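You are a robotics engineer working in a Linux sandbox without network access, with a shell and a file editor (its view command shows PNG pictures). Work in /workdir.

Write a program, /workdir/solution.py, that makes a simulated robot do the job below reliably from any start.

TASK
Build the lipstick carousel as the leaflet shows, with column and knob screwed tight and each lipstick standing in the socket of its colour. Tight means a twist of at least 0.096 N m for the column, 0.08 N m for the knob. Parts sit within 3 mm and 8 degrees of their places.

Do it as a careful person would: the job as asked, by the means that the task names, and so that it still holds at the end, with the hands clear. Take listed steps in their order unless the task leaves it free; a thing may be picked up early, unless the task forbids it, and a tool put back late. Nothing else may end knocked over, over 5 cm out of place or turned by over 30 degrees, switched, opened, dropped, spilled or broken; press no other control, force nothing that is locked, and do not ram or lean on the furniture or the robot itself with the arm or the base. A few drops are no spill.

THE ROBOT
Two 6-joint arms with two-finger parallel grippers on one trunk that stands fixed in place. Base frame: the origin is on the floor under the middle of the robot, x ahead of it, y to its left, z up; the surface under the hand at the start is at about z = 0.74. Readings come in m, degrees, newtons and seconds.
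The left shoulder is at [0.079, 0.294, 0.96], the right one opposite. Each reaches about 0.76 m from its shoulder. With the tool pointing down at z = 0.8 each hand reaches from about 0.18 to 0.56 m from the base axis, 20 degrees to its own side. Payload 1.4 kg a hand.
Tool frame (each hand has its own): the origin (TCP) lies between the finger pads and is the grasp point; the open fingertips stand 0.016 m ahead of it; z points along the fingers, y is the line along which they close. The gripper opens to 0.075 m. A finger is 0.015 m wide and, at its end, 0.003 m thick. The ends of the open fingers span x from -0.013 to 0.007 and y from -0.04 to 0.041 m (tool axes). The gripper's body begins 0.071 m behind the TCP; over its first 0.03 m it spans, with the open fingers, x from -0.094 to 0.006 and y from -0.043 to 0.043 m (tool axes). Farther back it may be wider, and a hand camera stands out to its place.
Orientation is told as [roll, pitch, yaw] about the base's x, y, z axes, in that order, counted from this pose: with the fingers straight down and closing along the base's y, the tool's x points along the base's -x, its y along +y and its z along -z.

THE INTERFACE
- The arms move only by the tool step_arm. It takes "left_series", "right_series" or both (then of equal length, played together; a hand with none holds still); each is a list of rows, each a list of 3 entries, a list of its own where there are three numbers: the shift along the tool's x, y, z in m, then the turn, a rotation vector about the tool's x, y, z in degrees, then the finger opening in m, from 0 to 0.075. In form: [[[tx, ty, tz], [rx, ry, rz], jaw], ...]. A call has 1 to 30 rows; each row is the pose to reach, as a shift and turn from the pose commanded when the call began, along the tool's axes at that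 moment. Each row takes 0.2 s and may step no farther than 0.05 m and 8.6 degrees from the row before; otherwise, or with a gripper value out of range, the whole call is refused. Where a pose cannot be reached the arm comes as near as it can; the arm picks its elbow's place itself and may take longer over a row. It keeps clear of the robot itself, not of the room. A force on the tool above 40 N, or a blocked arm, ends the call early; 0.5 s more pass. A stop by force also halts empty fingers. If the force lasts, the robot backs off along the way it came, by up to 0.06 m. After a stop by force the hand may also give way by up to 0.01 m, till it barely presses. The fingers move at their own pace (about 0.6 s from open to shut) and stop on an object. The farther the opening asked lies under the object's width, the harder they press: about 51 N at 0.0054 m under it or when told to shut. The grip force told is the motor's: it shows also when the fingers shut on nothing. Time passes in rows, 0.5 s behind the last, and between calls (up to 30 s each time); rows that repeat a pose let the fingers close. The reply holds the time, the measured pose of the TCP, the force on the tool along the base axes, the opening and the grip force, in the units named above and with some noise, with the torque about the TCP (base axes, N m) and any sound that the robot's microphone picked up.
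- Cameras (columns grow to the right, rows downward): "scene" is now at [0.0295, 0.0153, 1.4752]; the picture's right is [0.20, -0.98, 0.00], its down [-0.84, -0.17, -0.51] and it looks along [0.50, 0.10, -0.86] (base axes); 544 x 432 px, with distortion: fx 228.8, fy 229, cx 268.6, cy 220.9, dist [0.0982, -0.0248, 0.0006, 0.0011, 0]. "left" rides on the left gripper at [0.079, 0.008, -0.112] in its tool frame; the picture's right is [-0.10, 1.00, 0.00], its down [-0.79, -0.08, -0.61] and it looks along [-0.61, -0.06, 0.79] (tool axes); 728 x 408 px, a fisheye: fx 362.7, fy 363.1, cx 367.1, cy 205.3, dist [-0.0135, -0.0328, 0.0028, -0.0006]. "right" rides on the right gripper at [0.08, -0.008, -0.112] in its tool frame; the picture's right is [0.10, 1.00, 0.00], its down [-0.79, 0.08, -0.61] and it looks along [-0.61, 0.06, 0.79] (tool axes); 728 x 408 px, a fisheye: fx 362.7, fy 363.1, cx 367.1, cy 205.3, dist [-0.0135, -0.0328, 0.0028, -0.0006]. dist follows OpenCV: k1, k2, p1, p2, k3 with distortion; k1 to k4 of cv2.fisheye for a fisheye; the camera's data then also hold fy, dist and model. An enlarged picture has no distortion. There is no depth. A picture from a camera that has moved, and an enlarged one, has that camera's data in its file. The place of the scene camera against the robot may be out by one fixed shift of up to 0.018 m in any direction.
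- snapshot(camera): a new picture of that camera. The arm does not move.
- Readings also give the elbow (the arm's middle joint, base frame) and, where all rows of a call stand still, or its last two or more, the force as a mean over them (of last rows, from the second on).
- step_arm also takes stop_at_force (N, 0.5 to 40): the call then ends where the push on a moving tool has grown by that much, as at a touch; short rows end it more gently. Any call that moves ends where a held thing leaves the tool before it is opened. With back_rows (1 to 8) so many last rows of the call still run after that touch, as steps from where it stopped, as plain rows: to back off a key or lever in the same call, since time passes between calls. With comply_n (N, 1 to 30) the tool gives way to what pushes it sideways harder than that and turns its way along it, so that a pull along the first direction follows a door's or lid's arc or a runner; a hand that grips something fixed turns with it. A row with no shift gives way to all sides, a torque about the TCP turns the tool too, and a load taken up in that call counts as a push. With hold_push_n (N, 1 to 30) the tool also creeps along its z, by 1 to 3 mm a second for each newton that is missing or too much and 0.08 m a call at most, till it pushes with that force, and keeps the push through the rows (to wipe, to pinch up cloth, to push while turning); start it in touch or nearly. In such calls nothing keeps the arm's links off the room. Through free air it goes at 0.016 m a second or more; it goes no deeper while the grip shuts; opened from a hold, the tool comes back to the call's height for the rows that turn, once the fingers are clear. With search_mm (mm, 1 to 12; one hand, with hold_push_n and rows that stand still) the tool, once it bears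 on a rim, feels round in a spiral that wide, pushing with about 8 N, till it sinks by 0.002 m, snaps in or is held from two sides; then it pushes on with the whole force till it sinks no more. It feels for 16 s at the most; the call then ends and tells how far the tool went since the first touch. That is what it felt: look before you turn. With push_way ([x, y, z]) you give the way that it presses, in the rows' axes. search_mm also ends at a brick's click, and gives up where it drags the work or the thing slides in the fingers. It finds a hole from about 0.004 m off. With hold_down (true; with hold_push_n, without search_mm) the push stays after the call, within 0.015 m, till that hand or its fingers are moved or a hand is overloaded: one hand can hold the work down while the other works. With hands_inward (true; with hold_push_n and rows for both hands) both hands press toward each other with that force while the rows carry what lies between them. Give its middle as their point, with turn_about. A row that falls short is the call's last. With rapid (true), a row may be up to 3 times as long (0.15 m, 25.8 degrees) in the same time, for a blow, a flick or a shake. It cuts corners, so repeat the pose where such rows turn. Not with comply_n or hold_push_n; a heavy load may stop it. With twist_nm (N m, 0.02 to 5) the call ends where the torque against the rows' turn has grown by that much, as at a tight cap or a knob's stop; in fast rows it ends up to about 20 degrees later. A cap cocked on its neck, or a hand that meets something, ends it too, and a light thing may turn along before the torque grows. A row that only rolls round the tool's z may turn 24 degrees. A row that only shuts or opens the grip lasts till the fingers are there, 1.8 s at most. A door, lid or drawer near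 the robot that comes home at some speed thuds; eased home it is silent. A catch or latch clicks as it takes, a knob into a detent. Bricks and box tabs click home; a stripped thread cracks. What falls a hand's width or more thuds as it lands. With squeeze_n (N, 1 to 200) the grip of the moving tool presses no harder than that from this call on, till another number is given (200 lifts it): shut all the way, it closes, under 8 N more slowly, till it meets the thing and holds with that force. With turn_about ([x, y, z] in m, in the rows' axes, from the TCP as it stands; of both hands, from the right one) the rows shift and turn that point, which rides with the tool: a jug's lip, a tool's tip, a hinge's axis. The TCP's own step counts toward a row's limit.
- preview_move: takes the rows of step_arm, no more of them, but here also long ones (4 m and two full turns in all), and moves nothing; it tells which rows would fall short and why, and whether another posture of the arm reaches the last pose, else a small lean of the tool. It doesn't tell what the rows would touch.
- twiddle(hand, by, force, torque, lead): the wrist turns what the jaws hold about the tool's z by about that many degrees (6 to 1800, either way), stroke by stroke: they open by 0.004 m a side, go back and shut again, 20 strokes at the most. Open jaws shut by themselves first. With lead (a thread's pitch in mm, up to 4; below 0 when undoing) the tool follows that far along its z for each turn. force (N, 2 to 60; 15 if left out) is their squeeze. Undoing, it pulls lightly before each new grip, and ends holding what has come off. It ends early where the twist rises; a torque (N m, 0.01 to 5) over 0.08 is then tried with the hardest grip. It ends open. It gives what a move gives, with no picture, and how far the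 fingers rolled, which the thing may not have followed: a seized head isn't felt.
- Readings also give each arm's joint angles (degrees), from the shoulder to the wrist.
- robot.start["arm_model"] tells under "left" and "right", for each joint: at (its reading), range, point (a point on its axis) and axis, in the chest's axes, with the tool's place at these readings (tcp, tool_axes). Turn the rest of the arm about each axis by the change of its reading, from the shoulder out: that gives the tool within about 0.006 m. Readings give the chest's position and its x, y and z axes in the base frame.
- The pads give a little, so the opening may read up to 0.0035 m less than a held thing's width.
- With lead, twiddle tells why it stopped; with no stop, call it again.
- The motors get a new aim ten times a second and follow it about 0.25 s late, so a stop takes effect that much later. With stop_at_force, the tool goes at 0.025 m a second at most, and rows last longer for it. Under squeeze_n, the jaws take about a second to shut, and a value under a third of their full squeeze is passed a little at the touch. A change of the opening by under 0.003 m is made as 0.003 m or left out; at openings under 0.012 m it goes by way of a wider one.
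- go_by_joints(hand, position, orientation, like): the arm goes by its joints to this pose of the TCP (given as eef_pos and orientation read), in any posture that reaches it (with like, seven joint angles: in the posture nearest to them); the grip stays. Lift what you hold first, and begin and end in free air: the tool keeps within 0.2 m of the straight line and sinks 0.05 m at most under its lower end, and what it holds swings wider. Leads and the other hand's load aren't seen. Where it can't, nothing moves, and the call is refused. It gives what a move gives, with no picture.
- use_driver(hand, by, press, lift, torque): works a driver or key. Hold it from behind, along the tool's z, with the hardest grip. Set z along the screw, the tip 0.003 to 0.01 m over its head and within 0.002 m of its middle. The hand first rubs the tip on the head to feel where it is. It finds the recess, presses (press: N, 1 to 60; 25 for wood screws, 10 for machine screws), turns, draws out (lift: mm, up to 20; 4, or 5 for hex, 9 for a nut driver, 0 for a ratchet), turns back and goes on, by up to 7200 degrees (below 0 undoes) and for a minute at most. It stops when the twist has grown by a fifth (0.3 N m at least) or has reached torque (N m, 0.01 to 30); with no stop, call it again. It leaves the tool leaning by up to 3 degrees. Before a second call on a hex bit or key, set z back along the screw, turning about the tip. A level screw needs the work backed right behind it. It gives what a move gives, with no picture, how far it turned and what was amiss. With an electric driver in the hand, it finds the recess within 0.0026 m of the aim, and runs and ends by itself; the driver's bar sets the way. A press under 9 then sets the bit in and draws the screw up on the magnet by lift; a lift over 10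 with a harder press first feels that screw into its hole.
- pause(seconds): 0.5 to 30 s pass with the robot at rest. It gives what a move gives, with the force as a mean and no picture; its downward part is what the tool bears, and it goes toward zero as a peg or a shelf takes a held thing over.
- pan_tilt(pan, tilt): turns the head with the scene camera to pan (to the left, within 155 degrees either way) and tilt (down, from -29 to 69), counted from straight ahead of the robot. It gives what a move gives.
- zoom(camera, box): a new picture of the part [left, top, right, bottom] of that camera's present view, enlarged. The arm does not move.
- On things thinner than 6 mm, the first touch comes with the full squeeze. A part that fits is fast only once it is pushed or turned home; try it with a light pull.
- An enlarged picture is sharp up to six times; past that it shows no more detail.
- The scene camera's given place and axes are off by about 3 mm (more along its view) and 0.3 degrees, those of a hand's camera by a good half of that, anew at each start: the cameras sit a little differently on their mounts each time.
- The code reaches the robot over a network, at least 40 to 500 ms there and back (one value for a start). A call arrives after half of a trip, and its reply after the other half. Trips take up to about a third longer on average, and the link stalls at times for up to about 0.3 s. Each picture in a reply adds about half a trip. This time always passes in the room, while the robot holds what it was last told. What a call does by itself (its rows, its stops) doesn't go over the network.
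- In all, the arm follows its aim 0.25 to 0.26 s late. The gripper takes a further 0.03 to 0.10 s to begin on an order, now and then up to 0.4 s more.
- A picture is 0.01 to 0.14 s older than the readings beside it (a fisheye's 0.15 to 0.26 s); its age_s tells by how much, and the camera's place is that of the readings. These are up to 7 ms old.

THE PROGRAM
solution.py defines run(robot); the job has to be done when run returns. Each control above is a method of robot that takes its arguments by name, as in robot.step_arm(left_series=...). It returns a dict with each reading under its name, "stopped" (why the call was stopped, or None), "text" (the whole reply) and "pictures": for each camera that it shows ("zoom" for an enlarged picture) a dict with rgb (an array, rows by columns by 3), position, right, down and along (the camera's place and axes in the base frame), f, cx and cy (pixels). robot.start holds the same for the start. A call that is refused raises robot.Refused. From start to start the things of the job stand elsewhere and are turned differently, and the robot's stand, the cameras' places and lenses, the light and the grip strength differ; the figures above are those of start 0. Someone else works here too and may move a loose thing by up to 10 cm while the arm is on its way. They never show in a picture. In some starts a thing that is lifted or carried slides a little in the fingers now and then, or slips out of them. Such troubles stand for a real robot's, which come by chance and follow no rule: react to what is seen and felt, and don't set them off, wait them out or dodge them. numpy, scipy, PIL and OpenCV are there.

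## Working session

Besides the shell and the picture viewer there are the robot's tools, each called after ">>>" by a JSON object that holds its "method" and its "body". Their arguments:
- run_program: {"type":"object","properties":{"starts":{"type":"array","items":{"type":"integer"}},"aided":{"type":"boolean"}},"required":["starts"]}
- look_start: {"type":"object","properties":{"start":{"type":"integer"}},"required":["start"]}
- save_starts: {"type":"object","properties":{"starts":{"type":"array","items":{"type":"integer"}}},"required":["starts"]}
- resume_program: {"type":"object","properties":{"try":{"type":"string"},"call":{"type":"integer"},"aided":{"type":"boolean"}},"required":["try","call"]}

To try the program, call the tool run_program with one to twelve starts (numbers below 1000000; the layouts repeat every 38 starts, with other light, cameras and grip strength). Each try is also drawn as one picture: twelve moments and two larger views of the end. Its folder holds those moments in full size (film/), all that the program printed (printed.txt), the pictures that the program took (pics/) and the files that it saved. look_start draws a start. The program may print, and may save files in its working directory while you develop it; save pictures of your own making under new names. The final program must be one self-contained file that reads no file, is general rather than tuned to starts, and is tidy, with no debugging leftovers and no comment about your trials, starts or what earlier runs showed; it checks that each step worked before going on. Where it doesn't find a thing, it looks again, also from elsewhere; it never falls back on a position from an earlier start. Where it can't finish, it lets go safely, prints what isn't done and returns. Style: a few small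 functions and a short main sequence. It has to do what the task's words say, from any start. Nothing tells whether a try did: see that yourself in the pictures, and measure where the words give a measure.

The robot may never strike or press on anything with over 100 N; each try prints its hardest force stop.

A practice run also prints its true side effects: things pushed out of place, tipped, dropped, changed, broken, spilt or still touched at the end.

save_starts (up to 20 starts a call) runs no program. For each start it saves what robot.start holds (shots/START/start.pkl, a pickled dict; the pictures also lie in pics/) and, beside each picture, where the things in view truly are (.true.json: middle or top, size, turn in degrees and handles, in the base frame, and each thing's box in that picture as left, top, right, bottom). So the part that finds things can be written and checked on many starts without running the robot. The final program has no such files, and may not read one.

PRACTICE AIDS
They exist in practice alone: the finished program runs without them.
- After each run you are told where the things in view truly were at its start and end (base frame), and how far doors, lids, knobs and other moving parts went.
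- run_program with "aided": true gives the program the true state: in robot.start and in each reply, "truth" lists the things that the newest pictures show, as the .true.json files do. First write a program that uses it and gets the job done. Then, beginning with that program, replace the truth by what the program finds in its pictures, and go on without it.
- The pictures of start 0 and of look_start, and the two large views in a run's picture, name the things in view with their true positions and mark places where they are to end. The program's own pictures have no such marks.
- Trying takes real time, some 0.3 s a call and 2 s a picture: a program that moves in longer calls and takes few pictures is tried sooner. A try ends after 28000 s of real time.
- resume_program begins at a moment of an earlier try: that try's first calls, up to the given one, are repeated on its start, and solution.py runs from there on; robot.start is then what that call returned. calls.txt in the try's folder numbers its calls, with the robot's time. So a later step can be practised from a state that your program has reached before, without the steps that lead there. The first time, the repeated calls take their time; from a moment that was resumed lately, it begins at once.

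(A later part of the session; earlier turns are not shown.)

```bash
cd /workdir && cat src/60_bench* src/65_search* src/68_planning*
```

```text
# ---------------------------------------------------------------- the work place

LOW_SPACE = (Shape().box((-235, -560, -200), (300, 560, 95)), HERE)
UNKNOWN_LEAFLET = (Shape().box((0, -400, -300), (300, 400, 0)), shift(0.115) @ SLOPE)


class Bench:
    """The robot at its table, and what it knows of the things there."""

    def __init__(self, robot):
        self.robot, self.arms = robot, [Arm(robot, "left"), Arm(robot, "right")]
        self.base, self.leaflet, self.views, self.sockets = HERE, UNKNOWN_LEAFLET, [], {}
        self.parts = [Part(kind) for kind in [DIVIDER] * 4 + LIPSTICKS + [LOWER_TIER, UPPER_TIER, COLUMN, KNOB, RING]]
        self.parts.append(Part(FOOT, "built", np.eye(4)))

    def part(self, kind):
        """A part of this kind; if there are several, one that is not yet built in."""
        return min((part for part in self.parts if part.kind is kind), key=lambda part: part.state == "built")

    def things(self, *but):
        """All that an arm has to keep clear of."""
        things = [(BOARD, HERE), (ROOM, HERE), (STAND, self.base), self.leaflet]
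        things += [(part.kind.shape, part.pose) for part in self.parts
                   if part.state in ("loose", "built") and part not in but]
        return things + [arm.body() for arm in self.arms if arm not in but]

    def hiders(self, arm, *but):
        """The things that may hide something from an arm's camera, with what it holds."""
        return self.things(arm, *but) + ([(arm.part.kind.shape, arm.held)] if arm.part else [])

    def scene_view(self, reply):
        """The scene camera's view in a reply, placed as it is told, with the robot masked out."""
        picture = reply["pictures"]["scene"]
        view = View(picture, self.base @ camera_place(picture), colour_cast(picture))
        for arm in self.arms:
            balls = arm.body()[0].balls
            view.mask(balls[:, None, :3] + (balls[:, None, 3:] + 10 * MM) * circle(8) @ view.place[:3, :3].T, 0)
        view.mask([carry(self.base, grid([-0.08, 0.175], np.linspace(-0.43, 0.43, 5), [0.86]))], 0)
        return view

    def stand_at(self, base):
        self.base = base
        for arm in self.arms:
            arm.shoulder = base @ SHOULDERS[arm.side]

    def find_own_place(self):
        """Finds the board with the scene camera, then with each hand's camera."""
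        board = find_board(self.scene_view(self.robot.start))
        for arm in self.arms:
            arm.follow([arm.q, HOME])
        for pan in (0, 30, -15):
            if board is None:
                self.arms[0].follow([self.arms[0].q, HOME + [pan * DEG, 0, 0, 0, 0, 0]])
                if "head pan, tilt" in self.robot.start:
                    self.robot.pan_tilt(pan=pan, tilt=55)
                board = find_board(self.scene_view(self.robot.snapshot(camera="scene")))
        if board is None:
            raise Trouble("the board is not to be seen")
        self.stand_at(inv(frame(Z, board[:3, 3], board[:3, 0])))
        offsets = []
        for arm in self.arms:
            self.calibrate(arm)
            offsets.append((arm.tool - arm.shoulder @ arm.read)[:3, 3])
        self.stand_at(pose(at=0.8 * np.mean(offsets, 0)) @ self.base)

    def calibrate(self, arm):
        """Learns anew where an arm truly is, from two looks at the foot."""
        arm.calibration, seen = Calibration(arm.shoulder), []
        for _ in range(6):
            view = self.look_at([0, -0.04, 0], [arm], 0.33, self.views[-2:])
            seen.append(view.located)
            if seen[-2:] == [True, True]:
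                return
            if seen[-2:] == [True, False]:
                arm.calibration = Calibration(arm.shoulder)
        raise Trouble(f"the {arm.side} camera does not find the board")

    def go(self, arm, tool):
        """Brings a tool to a pose by a way that is clear, and high if it can be."""
        for shunned, margin in (([LOW_SPACE], 22 * MM), ([], 22 * MM), ([], 12 * MM), ([], 5 * MM)):
            route = arm.route(tool, self.things(arm), shunned, margin)
            if route is not None:
                return arm.follow(route)
        raise Trouble(f"no clear way for the {arm.side} arm")

    def park(self, arm):
        if np.abs(arm.q - HOME).max() > 12 * DEG:
            self.go(arm, arm.shoulder @ link_frames(HOME)[-1])

    def travel(self, arm, tool):
        """Like go, after the other arm has made room."""
        self.park(self.arms[arm is self.arms[0]])
        self.go(arm, tool)

    def look(self, arm):
        """A view of a hand's camera, placed by the board if that is in it."""
        view = arm.picture()
        view.arm, view.located = arm, arm.locate(view, self.hiders(arm)[2:])
        self.views = self.views[-23:] + [view]
        return view

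    def outlook(self, arm, target, distance, earlier):
        """The merit of the best look at a place from a new side, and the tool's pose for it."""
        around, steep = grid(np.arange(24) * 15 * DEG, np.arange(10, 56, 9) * DEG).T
        tools = pose(at=target) @ spin(Z, around) @ DOWN @ spin(Y, 26 * DEG - steep)
        tools = tools @ pose(at=distance * spin(Y, -26 * DEG)[:3, 2] * -1 - arm.mount[:3, 3])
        tools = tools[arm.reach(tools) > 2 * DEG]
        things = self.things(*self.arms)
        tools = tools[arm.room(tools, things + [LOW_SPACE], arm.balls()) > 25 * MM]
        if not len(tools):
            return -9, None
        ways = unit(carry(tools, arm.mount[:3, 3]) - target)
        sight = clearance(target + ways[:, None] * np.linspace(0.05, 0.2, 12)[:, None], things).min(1)
        merit = 10 * sight - np.abs(np.arccos(ways[:, 2]) - 28 * DEG) - norm((arm.joints(tools) - arm.q) * STRIDES, axis=1)
        for view in earlier:
            merit -= np.exp(-(norm(ways - unit(view.place[:3, 3] - target), axis=1) / 0.4) ** 2)
        return merit.max(), tools[merit.argmax()]

    def look_at(self, target, arms=None, distance=0.27, earlier=()):
        """Takes a look at a place with the one of the arms that suits best."""
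        for farther in (1, 1.2, 1.45):
            options = [(*self.outlook(arm, np.array(target), distance * farther, earlier), arm) for arm in arms or self.arms]
            _, tool, arm = max(options, key=lambda option: option[0])
            if tool is not None:
                self.travel(arm, tool)
                return self.look(arm)
        raise Trouble("no outlook on that place")
# ---------------------------------------------------------------- keeping track of the parts

TABLE_SPACE = np.array([(-0.23, -0.54, TABLE), (0.33, 0.54, 0.076)])
SURVEY = [(-0.12, 0), (-0.12, 0.18), (-0.12, 0.36), (0.12, 0.36), (0.12, 0.18)]


def survey(bench):
    """Looks over the whole table, and finds the leaflet."""
    for arm, side in zip(bench.arms[::-1], (-1, 1)):
        for x, y in SURVEY:
            with contextlib.suppress(Trouble):
                bench.look_at([x if y else side * x, side * y, 0], [arm], 0.29)
    leaflet = find_leaflet(bench.views) if bench.leaflet is UNKNOWN_LEAFLET else None
    if leaflet is not None:
        bench.leaflet = LEAFLET, leaflet


def space_round(place, reach):
    return np.clip(place + np.outer([-1, 1], [reach, reach, 1]), *TABLE_SPACE)


def best_fit(bench, kind, hull):
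    """Where the recent views show a part of this kind best. Dividers are sought in the rack first."""
    hiders = bench.things(*bench.arms)
    stowed = [shift(x * MM, y * MM) for x, y in RACK if kind is DIVIDER]
    stowed = [T for T in stowed if clearance(carry(T, [[0, 0, 0.04]]), hiders) > 5 * MM]
    for T in stowed:
        fit = fit_part(kind, [(T, True)], bench.views, hiders + [(kind.shape, U) for U in stowed if U is not T])
        if fit and fit.sure:
            return fit
    return find_part(kind, hull, bench.views, hiders)


def search(bench, space):
    """Finds lost parts in a space from the recent views, with closer looks at those in doubt."""
    hull = Hull(bench.views, *space, bench.things(*bench.arms))
    for looks in (0, 3):
        for part in [part for part in bench.parts if part.state == "lost"]:
            fit = best_fit(bench, part.kind, hull)
            for _ in range(looks):
                if fit and not fit.sure and fit.share > 0.2:
                    middle = (fit.pose @ part.kind.middle)[:3, 3]
                    bench.look_at(middle, None, 0.22, best_views(bench.views, part.kind, fit.pose))
                    near = Hull(bench.views, *space_round(middle, 0.04 + part.kind.size), bench.things(*bench.arms))
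                    fit = best_fit(bench, part.kind, near)
            if fit and fit.sure:
                part.state, part.pose, part.flat = "loose", fit.pose, fit.flat
                hull.clear([(part.kind.shape, part.pose)])


def find_lost(bench):
    """Looks for the lost parts: first round where they were last, then all over the table."""
    for part in bench.parts:
        if part.state == "lost" and part.pose is not None:
            bench.views, place = [], part.middle * [1, 1, 0]
            for _ in range(3):
                bench.look_at(place, None, 0.3, bench.views)
            search(bench, space_round(place, 0.13 + part.kind.size))
    for _ in range(2):
        if any(part.state == "lost" for part in bench.parts):
            bench.views = []
            survey(bench)
            search(bench, TABLE_SPACE)
    for part in bench.parts:
        part.state = "missing" if part.state == "lost" else part.state


def refit(bench, part, view, doubt, start=None, reach=4 * MM):
    """The fit of a part to the latest view."""
    return Fit(part.kind.shape, part.pose, doubt, [view], bench.hiders(view.arm, part), reach, start, 0.25 * MM)


def see_part(bench, part, view):
    """Corrects a loose part's pose by a view, which has to bear it out."""
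    fit = refit(bench, part, view, part.kind.doubt(part.pose, 1.5 * MM, part.flat))
    if fit.total > 20 and fit.share < 0.45:
        part.state = "lost"
        raise Trouble(f"the {part.kind.name} is not where it should be")
    part.pose = fit.pose


def follow_carousel(bench, view):
    """Corrects the built parts by a view: the foot may slide, and the tiers may turn."""
    built = [part for part in bench.parts if part.state == "built"]
    plate = max((part for part in built if part.kind in (FOOT, LOWER_TIER, UPPER_TIER)), key=lambda part: part.middle[2])
    fit = refit(bench, plate, view, spread([0.05 * DEG, 0.05 * DEG, 2 * DEG], [1.5 * MM, 1.5 * MM, 0.1 * MM]))
    if fit.share < 0.6:
        twins = fit.pose @ spin(Z, -plate.kind.period / 2 * DEG) @ plate.kind.twins
        start = twins[np.argmax(agreement(view, plate.kind.marks, twins))]
        wide = spread([0.05 * DEG, 0.05 * DEG, 30 * DEG], [8 * MM, 8 * MM, 0.1 * MM])
        fit = max(fit, refit(bench, plate, view, wide, start, 10 * MM), key=lambda fit: fit.count)
    if fit.share < 0.35 or fit.count < 30:
        return False
    change = frame(Z, [*fit.pose[:2, 3], plate.pose[2, 3]], fit.pose[:3, 0]) @ inv(plate.pose)
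    level, slide = plate.pose[2, 3], pose(at=(change @ plate.pose - plate.pose)[:3, 3])
    for part in built:
        part.pose = (change if part.pose[2, 3] >= level else slide) @ part.pose
    return True


def read_collars(bench):
    """Finds out from the colours of the collars which socket each lipstick belongs in."""
    tier, views, match = bench.part(UPPER_TIER), [], np.zeros((5, 5))
    for _ in range(5):
        view = bench.look_at(tier.middle, None, 0.2, views)
        views.append(view)
        if follow_carousel(bench, view):
            for socket, collar in enumerate(carry(tier.pose, COLLARS.reshape(-1, 3)).reshape(COLLARS.shape)):
                shown = view.shows(collar) & in_sight(view.place[:3, 3], collar + 1 * MM * Z, bench.hiders(view.arm, tier))
                for column, kind in enumerate(LIPSTICKS):
                    match[socket, column] += view.pick(view.likeness(kind.colour), view.project(collar))[shown].sum() / len(collar)
        sockets = linear_sum_assignment(-np.log(match.T + 0.01))[1]
        plain = (match.argmax(1)[sockets] == range(5)) & (match[sockets, range(5)] > 0.3)
        if len(views) > 1 and plain.sum() >= 4:
            bench.sockets = dict(zip(LIPSTICKS, SOCKETS[sockets] * MM))
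            return
    raise Trouble("the colours of the collars are not plain")
# ---------------------------------------------------------------- planning a part's way

class Seat:
    """Where a part may be put: poses told from the part that bears it, and how deep it goes in."""

    def __init__(self, base, places, depth=0.0):
        self.base, self.depth, self.rise = base, depth, max(depth + 12 * MM, 30 * MM)
        self.own_places = places.reshape(-1, 4, 4)

    @property
    def places(self):
        return self.base.pose @ self.own_places

    def nearest(self, T):
        return self.places[norm(gap(self.places, T) * np.repeat([0.03, 1], 3), axis=1).argmin()]

    def has(self, part):
        """Whether a part stands in this seat."""
        off = (part.pose @ part.kind.middle - self.nearest(part.pose) @ part.kind.middle)[:3, 2:]
        return norm(off[:, 0]) < 4.5 * DEG and norm(off[:, 1]) < 2.6 * MM


GROUND = Part(None, "built", HERE)
CAROUSEL = (Shape().tube(78, 0, 90).tube(58, 0, 183), HERE)
# On the post, in millimetres: the height at which a part comes to rest, and how far it sinks to it.
ON_POST = {RING: (16, 50), LOWER_TIER: (24, 42), COLUMN: (60, 6), UPPER_TIER: (106, 36), KNOB: (136, 6)}
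TIGHT = {COLUMN: 56 * MM, KNOB: 132 * MM}
DETOUR = 2.0


def free_slots(bench, divider, base, slots, depth):
    """Those of the slots that no other divider fills, as a seat."""
    others = [thing for thing in bench.things(divider) if thing[0] is DIVIDER.shape]
    free = clearance(carry(base.pose @ slots, 30 * MM * Z), others) > 10 * MM
    return Seat(base, slots[free][:, None] @ turns(360, 180), depth)


def seat_for(bench, part):
    """A part's seat in the carousel. Till the collars are read, a lipstick's is only near its true one."""
    kind = part.kind
    if kind is DIVIDER:
        return free_slots(bench, part, bench.part(LOWER_TIER), turns(360, 90) @ shift(45 * MM, 0, 5 * MM), 10 * MM)
    if kind in bench.sockets:
        return Seat(bench.part(UPPER_TIER), shift(*bench.sockets[kind], 5 * MM) @ turns(360, ROUND), 17 * MM)
    height, depth = ON_POST.get(kind, (111, 17))
    return Seat(bench.part(FOOT), shift(z=height * MM) @ turns(360, ROUND), depth * MM)


def stations(bench, part):
    """Poses in which a part can be set down safely, on free spots well within reach."""
    kind, things = part.kind, bench.things(part, *bench.arms) + [CAROUSEL]
    x, y = grid(np.arange(-0.165, 0.1, 0.015), np.arange(-0.42, 0.43, 0.015)).T
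    spots = np.column_stack([x, y, np.where(beyond_board(x, y) > 0, TABLE, 0)])[np.abs(beyond_board(x, y)) > kind.size]
    disc = np.vstack([(kind.size + 6 * MM) * share * circle(20) for share in (0.3, 0.65, 1)]) + 4 * MM * Z
    spots = spots[clearance(spots[:, None] + disc, things).min(1) > 3.5 * MM]
    room = clearance(spots + 25 * MM * Z, things[2:], kind.size + 60 * MM) + RANDOM.uniform(0, 10 * MM, len(spots))
    chosen = [spots[peaks(spots, room - 0.5 * np.abs(norm((spots - arm.shoulder[:3, 3])[:, :2], axis=1) - 0.34), 4, 0.07)]
              for arm in bench.arms]
    rests = np.concatenate([turns(360, 30) @ kind.postures[-1][0], STANDING[:kind.period == ROUND]])
    return (pose(at=np.unique(np.vstack(chosen), axis=0))[:, None] @ rests).reshape(-1, 4, 4)


def best_move(bench, part, seat):
    """The best way for one of the arms to take a part straight to a seat, or None."""
    things = bench.things(part, *bench.arms)
    found = [move for arm in bench.arms for move in moves(arm, part.kind, part.pose, seat.places, things, seat.rise)[:1]]
    return max(found, key=lambda move: move.merit, default=None)


def best_detour(bench, part, seat):
    """The first move of the best way to a seat by way of stations, with the whole way's merit."""
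    kind, things, stops = part.kind, bench.things(part, *bench.arms), stations(bench, part)
    grips, edges = RANDOM.permutation(grips_for(kind))[:300], NO_WAY
    for arm in bench.arms:
        accesses = [Access(arm, grips, kind.alike(T), things + [CAROUSEL], LIFT) for T in stops]
        for ends in ((kind.alike(part.pose), things, LIFT), (seat.places, things, seat.rise)):
            accesses.append(Access(arm, grips, *ends))
            accesses[-1].confirm(grips["merit"], 4000)
        merits = np.array([access.merits.max(1) for access in accesses]) + grips["merit"] / 2
        edges = np.maximum(edges, (merits[:, None] + merits).max(2))
    first, edges[-2] = edges[-2, :-2].copy(), NO_WAY
    rest = -dijkstra(DETOUR - edges.T, indices=len(stops) + 1)[:-2]
    found = []
    for stop in np.argsort(-first - rest)[:8]:
        move = first[stop] + rest[stop] > NO_WAY and len(found) < 3 and best_move(bench, part, Seat(GROUND, kind.alike(stops[stop])))
        if move:
            found.append(move._replace(merit=move.merit + rest[stop]))
    return max(found, key=lambda move: move.merit, default=None)


def in_the_way(bench, part):
    """Whether the finished carousel would touch a part, or hinder the hands from taking it."""
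    kind, things = part.kind, bench.things(part, *bench.arms) + [CAROUSEL]
    room = room_for(kind.skin, part.pose, [CAROUSEL], 0.1)
    if not 8 * MM < room < 0.09:
        return room < 0.09
    for arm in bench.arms:
        access = Access(arm, grips_for(kind), kind.alike(part.pose), things, LIFT)
        access.confirm(access.grips["merit"])
        if (access.merits.max(1) + access.grips["merit"]).max() > -2:
            return False
    return True


def longest_run(good):
    """The indices of the longest unbroken run of good places round a circle."""
    order = np.roll(np.arange(len(good)), -np.argmin(good))
    return max(np.split(order, np.flatnonzero(~good[order])), key=len)[1:]


def best_stroke(bench, part):
    """The arm and the grip that can turn a part farthest clockwise, and the part's poses on the way."""
    grips, places, options = grips_for(part.kind), part.pose @ turns(-360, -7.5), []
    grips = grips[(grips["width"] > 22 * MM) & (grips["tool"][:, 2, 2] < -np.cos(35 * DEG))]
    grips = RANDOM.permutation(grips)[:150]
    for arm in bench.arms:
        access = Access(arm, grips, places, bench.things(part, *bench.arms), 0)
        access.confirm(grips["merit"], access.merits.size)
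        for grip, merits in zip(grips, access.merits):
            run = longest_run(merits > -2.5)
            if len(run) > 8:
                options.append((3 * np.log(len(run)) + grip["merit"] + merits[run].mean(), arm, grip, places[run]))
    if not options:
        raise Trouble(f"no hand can turn the {part.kind.name}")
    return max(options, key=lambda option: option[0])[1:]
```

```bash
cd /workdir && cat src/70_handling* src/80_main* tools/devrun.py tools/x9.py tools/off.py tools/build.py
```

```text
# ---------------------------------------------------------------- taking, putting and screwing

SQUEEZE = 40


def pinch(arm, width, squeeze):
    arm.jaws(0, squeeze_n=squeeze)
    if not arm.holds(width):
        raise Trouble("the fingers did not find the part")


def take(bench, part, move):
    """Looks at a part from close by, pinches it and lifts it."""
    arm, grip, part.pose = move.arm, move.grip["tool"], move.start
    arm.opening = min(move.grip["width"] + SPARE, OPEN)
    bench.travel(arm, part.pose @ grip @ BACK)
    see_part(bench, part, bench.look(arm))
    part.state = "lost"
    arm.move(part.pose @ grip @ shift(z=-22 * MM), 10 * MM)
    arm.move(part.pose @ grip, 6 * MM)
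    if arm.miss(part.pose @ grip) > 1.2 * MM:
        arm.move(part.pose @ grip)
    pinch(arm, move.grip["width"], SQUEEZE)
    arm.part, arm.grip, arm.span, part.state = part, inv(part.pose) @ arm.tool, move.grip["width"], "held"
    arm.move(shift(z=LIFT) @ arm.tool, 8 * MM)


def see_grip(arm, view):
    """Corrects the grip by a view of the held part, which may have turned and slid in the fingers."""
    tool, held, shape = arm.tool, arm.held, arm.part.kind.shape
    to_part = repivot((held - tool)[:3, 3])

    def doubt(turn, move):
        return to_part @ spread([0.7 * DEG, turn, 0.7 * DEG], [move, 0.5 * MM, move], tool[:3, :3]) @ to_part.T

    fit = Fit(shape, held, doubt(3 * DEG, 1 * MM), [view], (), 4 * MM)
    if fit.share < 0.6:
        wide = doubt(12 * DEG, 5 * MM)
        starts = nudge(held, RANDOM.multivariate_normal(np.zeros(6), wide, 30))
        other = max((Fit(shape, held, wide, [view], (), 5 * MM, start) for start in starts), key=lambda fit: fit.merit)
        fit = other if other.share > fit.share + 0.2 and other.merit > fit.merit else fit
    arm.grip = inv(fit.pose) @ tool
    return fit


def stir_in(arm, goal, depth, stir):
    """Lowers the held part over the mouth of its seat, stirring till it slips in."""
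    arm.settle(shift(z=depth + 3 * MM) @ goal @ arm.grip)
    row = np.arange(-int(9 * stir / MM), 1)
    sway = stir * np.sin(2 * np.pi * row / [[5], [7]])
    arm.drive(shift(*sway, np.linspace(depth + 1.5 * MM, depth - 6 * MM, len(row))) @ goal @ arm.grip, touch=True)
    return (arm.held - goal)[2, 3] < depth - 2.5 * MM


def tip_in(arm, goal, depth, stir):
    """Sets one corner of the held divider into its slot, draws it to the slot's end and rights it."""
    def tipped(end, inward, sunk, angle, aside=0.0):
        corner = shift(end * (25 - inward) * MM, aside, depth - sunk * MM)
        return goal @ corner @ spin(Y, end * angle * DEG) @ shift(-end * 25 * MM) @ arm.grip

    ends = np.array([-1, 1])
    end = ends[arm.reach(tipped(ends, 4, 0, 10)).argmax()]
    arm.settle(tipped(end, 4, -3, 10))
    row = np.arange(-15, 1)
    arm.drive(tipped(end, 4, np.linspace(-1, 6, 16), 10, stir * np.sin(2 * np.pi * row / 6)), touch=True)
    if arm.miss(tipped(end, 4, 6, 10)) > 3.5 * MM:
        return False
    inward, angle = np.interp(row, [-15, -12, -4, 0], [4, -2.5, -2.5, 0]), np.interp(row, [-12, -2], [10, 0])
    arm.drive(tipped(end, inward, 6, angle, 0.8 * MM * np.sin(2 * np.pi * row / 4)), touch=True)
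    return True


def let_go(arm):
    """Opens the fingers a little and draws the hand back along them."""
    arm.jaws(arm.span + SPARE)
    arm.part = None
    arm.move(arm.tool @ BACK, 10 * MM)


def put(bench, arm, seat, goal):
    """Brings the held part into a seat and lets go of it."""
    part = arm.part
    enter = tip_in if part.kind is DIVIDER else stir_in
    bench.travel(arm, shift(z=seat.rise) @ goal @ arm.grip)
    for stir in np.array([2, 2, 3, 3, 4]) * MM:
        view = bench.look(arm)
        follow_carousel(bench, view)
        see_grip(arm, view)
        goal = seat.nearest(goal)
        if not seat.depth or enter(arm, goal, seat.depth, stir):
            break
        arm.move(shift(z=seat.rise) @ goal @ arm.grip, 6 * MM)
    else:
        raise Trouble(f"the {part.kind.name} does not go in")
    arm.move(goal @ arm.grip, 5 * MM, touch=True)
    part.state, part.pose, part.flat = "loose", goal, not seat.depth
    let_go(arm)
    view = bench.look(arm)
    follow_carousel(bench, view)
    part.pose = seat.nearest(goal)
    see_part(bench, part, view)


def set_down(bench, arm):
    """Puts the held part on a free spot, or a divider back in the rack."""
    part, grips = arm.part, np.array([(arm.grip, arm.span, 0)], GRIP)
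    arm.move(shift(z=50 * MM) @ arm.tool, 8 * MM)
    seats = [Seat(GROUND, np.array([part.kind.alike(T) for T in stations(bench, part)]))]
    if part.kind is DIVIDER:
        seats.insert(0, free_slots(bench, part, GROUND, shift(*np.transpose(RACK) * MM), 12 * MM))
    for seat in seats:
        access = Access(arm, grips, seat.places, bench.things(*bench.arms), seat.rise)
        access.confirm(grips["merit"])
        if access.merits.max(initial=NO_WAY) > NO_WAY:
            return put(bench, arm, seat, seat.places[access.merits.argmax()])
    raise Trouble(f"there is no place to set the {part.kind.name} down")


def screw(bench, part):
    """Turns a part down its thread with a light grip, then slowly and firmly till it is tight."""
    part.pose = pose(at=[*part.pose[:2, 3], TIGHT[part.kind]])
    arm, grip, places = best_stroke(bench, part)
    arm.span, arm.opening = grip["width"], grip["width"] + SPARE
    bench.travel(arm, places[0] @ grip["tool"] @ BACK)
    places = inv(part.pose) @ places
    follow_carousel(bench, bench.look(arm))
    way = part.pose @ places @ grip["tool"]
    arm.settle(way[0])

    def stroke(tools, squeeze, press, twist):
        pinch(arm, arm.span, squeeze)
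        stopped = arm.drive(shift(z=-np.minimum(np.arange(1, len(tools) + 1) * 1.5 * MM, press)) @ tools, touch=True, twist_nm=twist)
        arm.jaws(arm.span + SPARE)
        arm.drive(way[np.argmin([arm.miss(tool) for tool in way])::-1])
        return stopped

    for _ in range(int(np.ceil(3.4 * 48 / (len(way) - 1)))):
        if stroke(way, 15, 2 * MM, 0.07):
            break
    slow = np.concatenate([between(a, b, 1, 1.6 * DEG) for a, b in zip(way[:5], way[1:])])
    tight = any(stroke(slow, squeeze, 4 * MM, 0.16) for squeeze in (35, 35, 45, 45, 45, 45))
    let_go(arm)
    view = bench.look(arm)
    follow_carousel(bench, view)
    fit = refit(bench, part, view, spread(0.3 * DEG, [0.5 * MM, 0.5 * MM, 3 * MM]))
    if not tight or fit.pose[2, 3] > TIGHT[part.kind] + 2.5 * MM:
        raise Trouble(f"the {part.kind.name} is not tight")
# ---------------------------------------------------------------- the job

def bring(bench, part, move, seat=None):
    """Carries out a move to a seat, or else to a station."""
    take(bench, part, move)
    put(bench, move.arm, seat or Seat(GROUND, move.goal), move.goal)


def make_room(bench, part):
    """Moves a part aside if it lies too near the carousel."""
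    move = part.state == "loose" and in_the_way(bench, part) and best_detour(bench, part, seat_for(bench, part))
    if move:
        bring(bench, part, move)


def build_in(bench, part):
    """Brings a part into its seat, setting it down on the way if it needs a new grip."""
    if part.state == "missing":
        part.state = "lost"
        raise Trouble(f"the {part.kind.name} is not to be found")
    for _ in range(6):
        seat = seat_for(bench, part)
        if seat.has(part):
            part.state, part.pose = "built", frame(Z, seat.nearest(part.pose)[:3, 3], part.pose[:3, 0])
            return
        move = best_move(bench, part, seat)
        detour = (not move or move.merit < -DETOUR - 0.5) and best_detour(bench, part, seat)
        if detour and (not move or detour.merit > move.merit):
            bring(bench, part, detour)
        elif move:
            bring(bench, part, move, seat)
    raise Trouble(f"the {part.kind.name} does not get into its seat")


def free_hands(bench):
    """Empties both hands; a part that has left the fingers is lost."""
    for arm in bench.arms:
        if arm.part and arm.holds(arm.span):
            set_down(bench, arm)
        elif arm.part:
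            arm.part.state, arm.part.pose = "lost", arm.held
        if arm.opening == 0:
            let_go(arm)


def insist(bench, step, *parts):
    """Does a step; after trouble it frees the hands, finds what is lost and tries again."""
    for attempts_left in range(7, -1, -1):
        try:
            free_hands(bench)
            find_lost(bench)
            return step(bench, *parts)
        except Trouble:
            if not attempts_left:
                raise


def steps_for(bench):
    """The leaflet's steps in their order, after making room for them."""
    ring, lower, upper, column, knob = map(bench.part, (RING, LOWER_TIER, UPPER_TIER, COLUMN, KNOB))
    dividers, lipsticks = bench.parts[:4], list(map(bench.part, LIPSTICKS))
    return ([(make_room, part) for part in (upper, column, knob, *lipsticks)]
            + [(build_in, part) for part in (ring, lower, *dividers, column)]
            + [(screw, column), (build_in, upper), (build_in, knob), (screw, knob), (read_collars,)]
            + [(build_in, part) for part in lipsticks])


def run(robot):
    bench = Bench(robot)
    steps = steps_for(bench)
    try:
        bench.find_own_place()
        while steps:
            insist(bench, *steps[0])
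            steps.pop(0)
    except Trouble as trouble:
        left = [f"{step.__name__.replace('_', ' ')} {part.kind.name}" for step, *parts in steps for part in parts if step is not make_room]
        print(f"Stopped because {trouble}. Not done: {', '.join(left)}.")
    with contextlib.suppress(Trouble):
        free_hands(bench)
        for arm in bench.arms:
            bench.park(arm)
# ---- development harness
import pickle, time, os, sys, traceback, json
np.set_printoptions(linewidth=200,suppress=True,precision=2)
LOG=open('log.txt','w')
def log(*a): print(*a,file=LOG,flush=True)
class Spy:
    def __init__(s,r): s.r=r; s.start=r.start; s.Refused=r.Refused; s.n=0; s.truth={}; s.clock=0; s.pics=0; s.last=None
    def __getattr__(s,n):
        f=getattr(s.r,n)
        def g(**kw):
            r=f(**kw); s.n+=1; s.clock=r.get('clock',s.clock); s.last=r
            if n in('snapshot','zoom'): s.seen=r.get('truth'); s.pics+=1
            if r.get('stopped'): log('   stopped',s.n,r['stopped'])
            return r
        return g
KINDS={k.name:k for k in [FOOT,RING,LOWER_TIER,UPPER_TIER,DIVIDER,COLUMN,KNOB]+LIPSTICKS}
class Pk(pickle.Pickler):
    def persistent_id(s,o):
        if isinstance(o,Kind): return o.name
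        if isinstance(o,Spy): return 'robot'
        if o is LEAFLET: return 'LEAFLET'
        if o is UNKNOWN_LEAFLET: return 'UNKNOWN_LEAFLET'
def checkpoint(bench,name,views=0):
    v=bench.views; bench.views=[dict(vars(w),maps={},arm=bench.arms.index(w.arm),rgb=cv2.imencode('.png',w.rgb)[1],masked=cv2.imencode('.png',w.masked)[1]) for w in v[len(v)-min(views,len(v)):]]
    st=dict(vars(bench),seen=getattr(bench.robot,'seen',None)); st['arms']=[dict(vars(a),calibration=vars(a.calibration),part=a.part and bench.parts.index(a.part),reply=None) for a in bench.arms]; st['parts']=[vars(p) for p in bench.parts]; st['n']=bench.robot.n
    with open(f'cp_{name}.pkl','wb') as f: Pk(f).dump(st)
    bench.views=v
def restore(robot,path):
    class U(pickle.Unpickler):
        def persistent_load(s,i): return robot if i=='robot' else KINDS.get(i) or globals()[i]
    st=U(open(path,'rb')).load(); b=Bench.__new__(Bench); robot.n=st.pop('n')
    def mk(c,d): o=c.__new__(c); o.__dict__.update(d); return o
    st['parts']=[mk(Part,d) for d in st['parts']]
    st['arms']=[mk(Arm,dict({'lag':np.zeros(6)}|d,calibration=mk(Calibration,d['calibration']),part=None if d['part'] is None else st['parts'][d['part']])) for d in st['arms']]
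    if len(st['parts'])<15: st['parts'].append(Part(FOOT,'built',np.eye(4)))
    st['views']=[mk(View,dict(d,arm=st['arms'][d['arm']],rgb=cv2.imdecode(d['rgb'],-1),masked=cv2.imdecode(d['masked'],-1))) for d in st['views']]
    robot.seen=st.pop('seen',None); st.setdefault('sockets',{}); b.__dict__.update(st); return b
def true_board(robot):
    o=[o for o in robot.start['truth'] if o['name']=='carousel foot'][0]
    return shift(*o['centre'][:2],.752)@spin(Z,(o['yaw']+90)*DEG)
def vs_truth(bench,kind,T):
    """estimate minus truth (mm), tilt est/true"""
    c=(T@kind.middle)[:3,3]; L=[o for o in (getattr(bench.robot,'seen',None) or []) if o['name'] in kind.name]
    if not L: return None
    Bi=inv(bench.TB); o=min(L,key=lambda o:norm(carry(Bi,o['centre'])-c))
    return ((c-carry(Bi,o['centre']))/MM).round(1).tolist(),round(float(np.degrees(np.arccos(np.clip(T[2,2],-1,1)))),1),o['tilt']
def keep(view,name): checkpoint(B,f'v{name}',1)
U=np.repeat([1/DEG,1/MM],3)
def r1(v,n=1): return str(np.round(v,n).tolist()).replace(' ','')
def tr(robot,*names): return ' '.join(f"{o['name'][-6:]}{r1(carry(inv(B.TB),o['centre'])/MM,0)}y{o['yaw']:.0f}t{o['tilt']}" for o in getattr(robot,'seen',None) or [] if any(n in o['name'] for n in names))
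def tilt(T): return round(np.degrees(np.arccos(np.clip(-T[2,2],-1,1))))
B=None
def hook(name,before=None,after=None):
    f=globals()[name]
    @functools.wraps(f)
    def g(*a,**k):
        c=before and before(*a,**k)
        try: r=f(*a,**k)
        except Trouble as e:
            if not getattr(e,'told',0): e.told=1; log(f' !! {name} call {B.robot.n}: {e}')
            raise
        after and after(r,c,*a,**k); return r
    globals()[name]=g
def trace(bench):
    global B; B=bench; R=bench.robot
    if 'truth' in R.start and not hasattr(bench,'TB'): bench.TB=true_board(R)
    F=lambda f:f'{f.share:.2f}/{f.total}'
    def begin(b,step,*p):
        if step is not make_room or p[0].kind is UPPER_TIER: checkpoint(b,str(R.n))
        if step is not make_room: log(f'## {b.step} {step.__name__} {p and p[0].kind.name} call {R.n} t {R.clock:.0f}')
    hook('insist',begin)
    hook('make_room',lambda b,p:(R.n,),lambda r,c,b,p:R.n>c[0] and log('   made room',p.kind.name))
    hook('find_lost',lambda b:[p for p in b.parts if p.state=='lost'],lambda r,c,b:c and log(f' found call {R.n}',[(p.kind.name[:6],p.state[0],p.pose is not None and r1(p.middle/MM,0),p.pose is not None and 180-tilt(p.pose),int(p.flat)) for p in c]))
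    hook('take',lambda b,p,m:log(f' take {p.kind.name} {m.arm.side} call {R.n} merit {m.merit:.1f} w {m.grip["width"]/MM:.0f} at {r1(m.grip["tool"][:3,3]/MM,0)} tilts {tilt(m.start@m.grip["tool"])} {tilt(m.goal@m.grip["tool"])} from {r1(m.start[:3,3]/MM,0)} to {r1(m.goal[:3,3]/MM,0)} {180-tilt(m.goal)}'))
    hook('pinch',None,lambda r,c,arm,w,s:abs(arm.width-w+.001)>.0012 and log(f'   pinch {arm.width/MM:.1f}'))
    hook('see_grip',lambda a,v:(a.held,keep(v,R.n)),lambda f,c,a,v:log('   grip',r1(gap(c[0],a.held)*U),F(f),'' if v.located else 'UNLOCATED',vs_truth(B,a.part.kind,a.held) or ''))
    last={}
    hook('refit',None,lambda f,c,b,p,*a:last.update({p:f}))
    hook('see_part',lambda b,p,v:(p.pose,keep(v,R.n)),lambda r,c,b,p,v:log('   part',r1(gap(c[0],p.pose)*U),F(last[p]),'' if v.located else 'UNLOCATED',vs_truth(B,p.kind,p.pose) or ''))
    def fc(r,c,b,v):
        p=max(c,key=lambda p:p.middle[2]); d=gap(c[p],p.pose)*U
        if not r or norm(d)>1 or last[p].share<.55: log('   carousel',r,r1(d[2:5]),F(last[p]),r1(p.pose[:2,3]/MM),tr(R,'foot'))
    hook('follow_carousel',lambda b,v:{p:p.pose for p in b.parts if p.state=='built' and p.kind in(FOOT,LOWER_TIER,UPPER_TIER)},fc)
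    for n in('stir_in','tip_in'): hook(n,None,lambda r,c,a,g,d,s:log('   enter',r,r1(gap(HERE,inv(g)@a.held)*U),a.force))
    hook('let_go',lambda a:a.part and log('   let go',r1(gap(a.part.pose,a.held)*U),a.force))
    hook('best_stroke',None,lambda r,c,b,p:log(f' stroke {r[0].side} {7.5*(len(r[2])-1)} deg at {r1(r[1]["tool"][:3,3]/MM,0)} tilt {tilt(r[1]["tool"])}'))
    hook('screw',None,lambda r,c,b,p:log('   screwed',r1(last[p].pose[:3,3]/MM),F(last[p]),tr(R,'foot','column','knob','tier')))
    hook('read_collars',None,lambda r,c,b:log('   sockets',{k.colour:int(norm(SOCKETS*MM-v,axis=1).argmin()) for k,v in b.sockets.items()}))
    hook('search',lambda b,s:checkpoint(b,f's{R.n}',24))
    for n in('put','set_down','build_in','free_hands','best_detour'): hook(n)
def carry_on(bench,skip=0,stop=99):
    trace(bench); steps=[(globals()[s.__name__],*p) for s,*p in steps_for(bench)]
    try:
        if not skip and not hasattr(bench,'placed'): bench.find_own_place(); bench.placed=1
        for k,s in enumerate(steps):
            if skip<=k<stop: bench.step=k; insist(bench,*s)
        log('## DONE',bench.robot.n,bench.robot.clock); print('done')
    except Trouble as e: print('trouble',bench.step,e)
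    except Exception: log(traceback.format_exc()); print('CRASH',traceback.format_exc()[-300:])
    checkpoint(bench,'end')
    with contextlib.suppress(Trouble):
        free_hands(bench)
        for arm in bench.arms: bench.park(arm)
def run(robot):
    robot=Spy(robot); bench=restore(robot,'/workdir/runs/019_start16/cp_low.pkl'); carry_on(bench,9)
# offline access to checkpoints
import os,sys
sys.path.insert(0,'/workdir/tools')
from core import *
os.makedirs('/tmp/w',exist_ok=True); os.chdir('/tmp/w')
exec(open('/workdir/tools/devrun.py').read())
class Dummy: pass
import glob,sys,os
os.chdir('/workdir')
parts=[open(f).read().strip('\n') for f in sorted(glob.glob('src/[0-9]*.py'))]
code='\n\n\n'.join(parts)+'\n'
open('tools/core.py','w').write(code)
compile(code,'core.py','exec')
if len(sys.argv)>1:
    if sys.argv[1]=='final': open('solution.py','w').write(code)
    else: open('solution.py','w').write(code+'\n\n'+open('tools/devrun.py').read()+'\n'+open(sys.argv[1]).read())
print(len(code.splitlines()),'lines')
```

```bash
cd /workdir; ls runs tools
```

```text
runs:
002_start0
004_start3
005_start10
005_start16
006_start16
007_start11
008_start0
008_start7
009_start0
009_start11
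009_start7
010_start1
010_start10
010_start12
010_start13
010_start16
010_start2
010_start3
010_start4
010_start5
010_start6
010_start8
010_start9
011_start0
011_start1
011_start16
012_start0
013_start1
014_start0
015_start0
016_start16
017_start16
018_start16
019_start16
020_start16
021_start16
022_start16
023_start16

tools:
__pycache__
ba.py
build.py
cam.py
core.py
dev.py
devrun.py
drive.py
kin.py
mock.py
mont.py
off.py
t_find.py
t_plan.py
t_show.py
x1.py
x2.py
x3.py
x4.py
x5.py
x6.py
x7.py
x8.py
x9.py
x_survey.py
xlib.py
```

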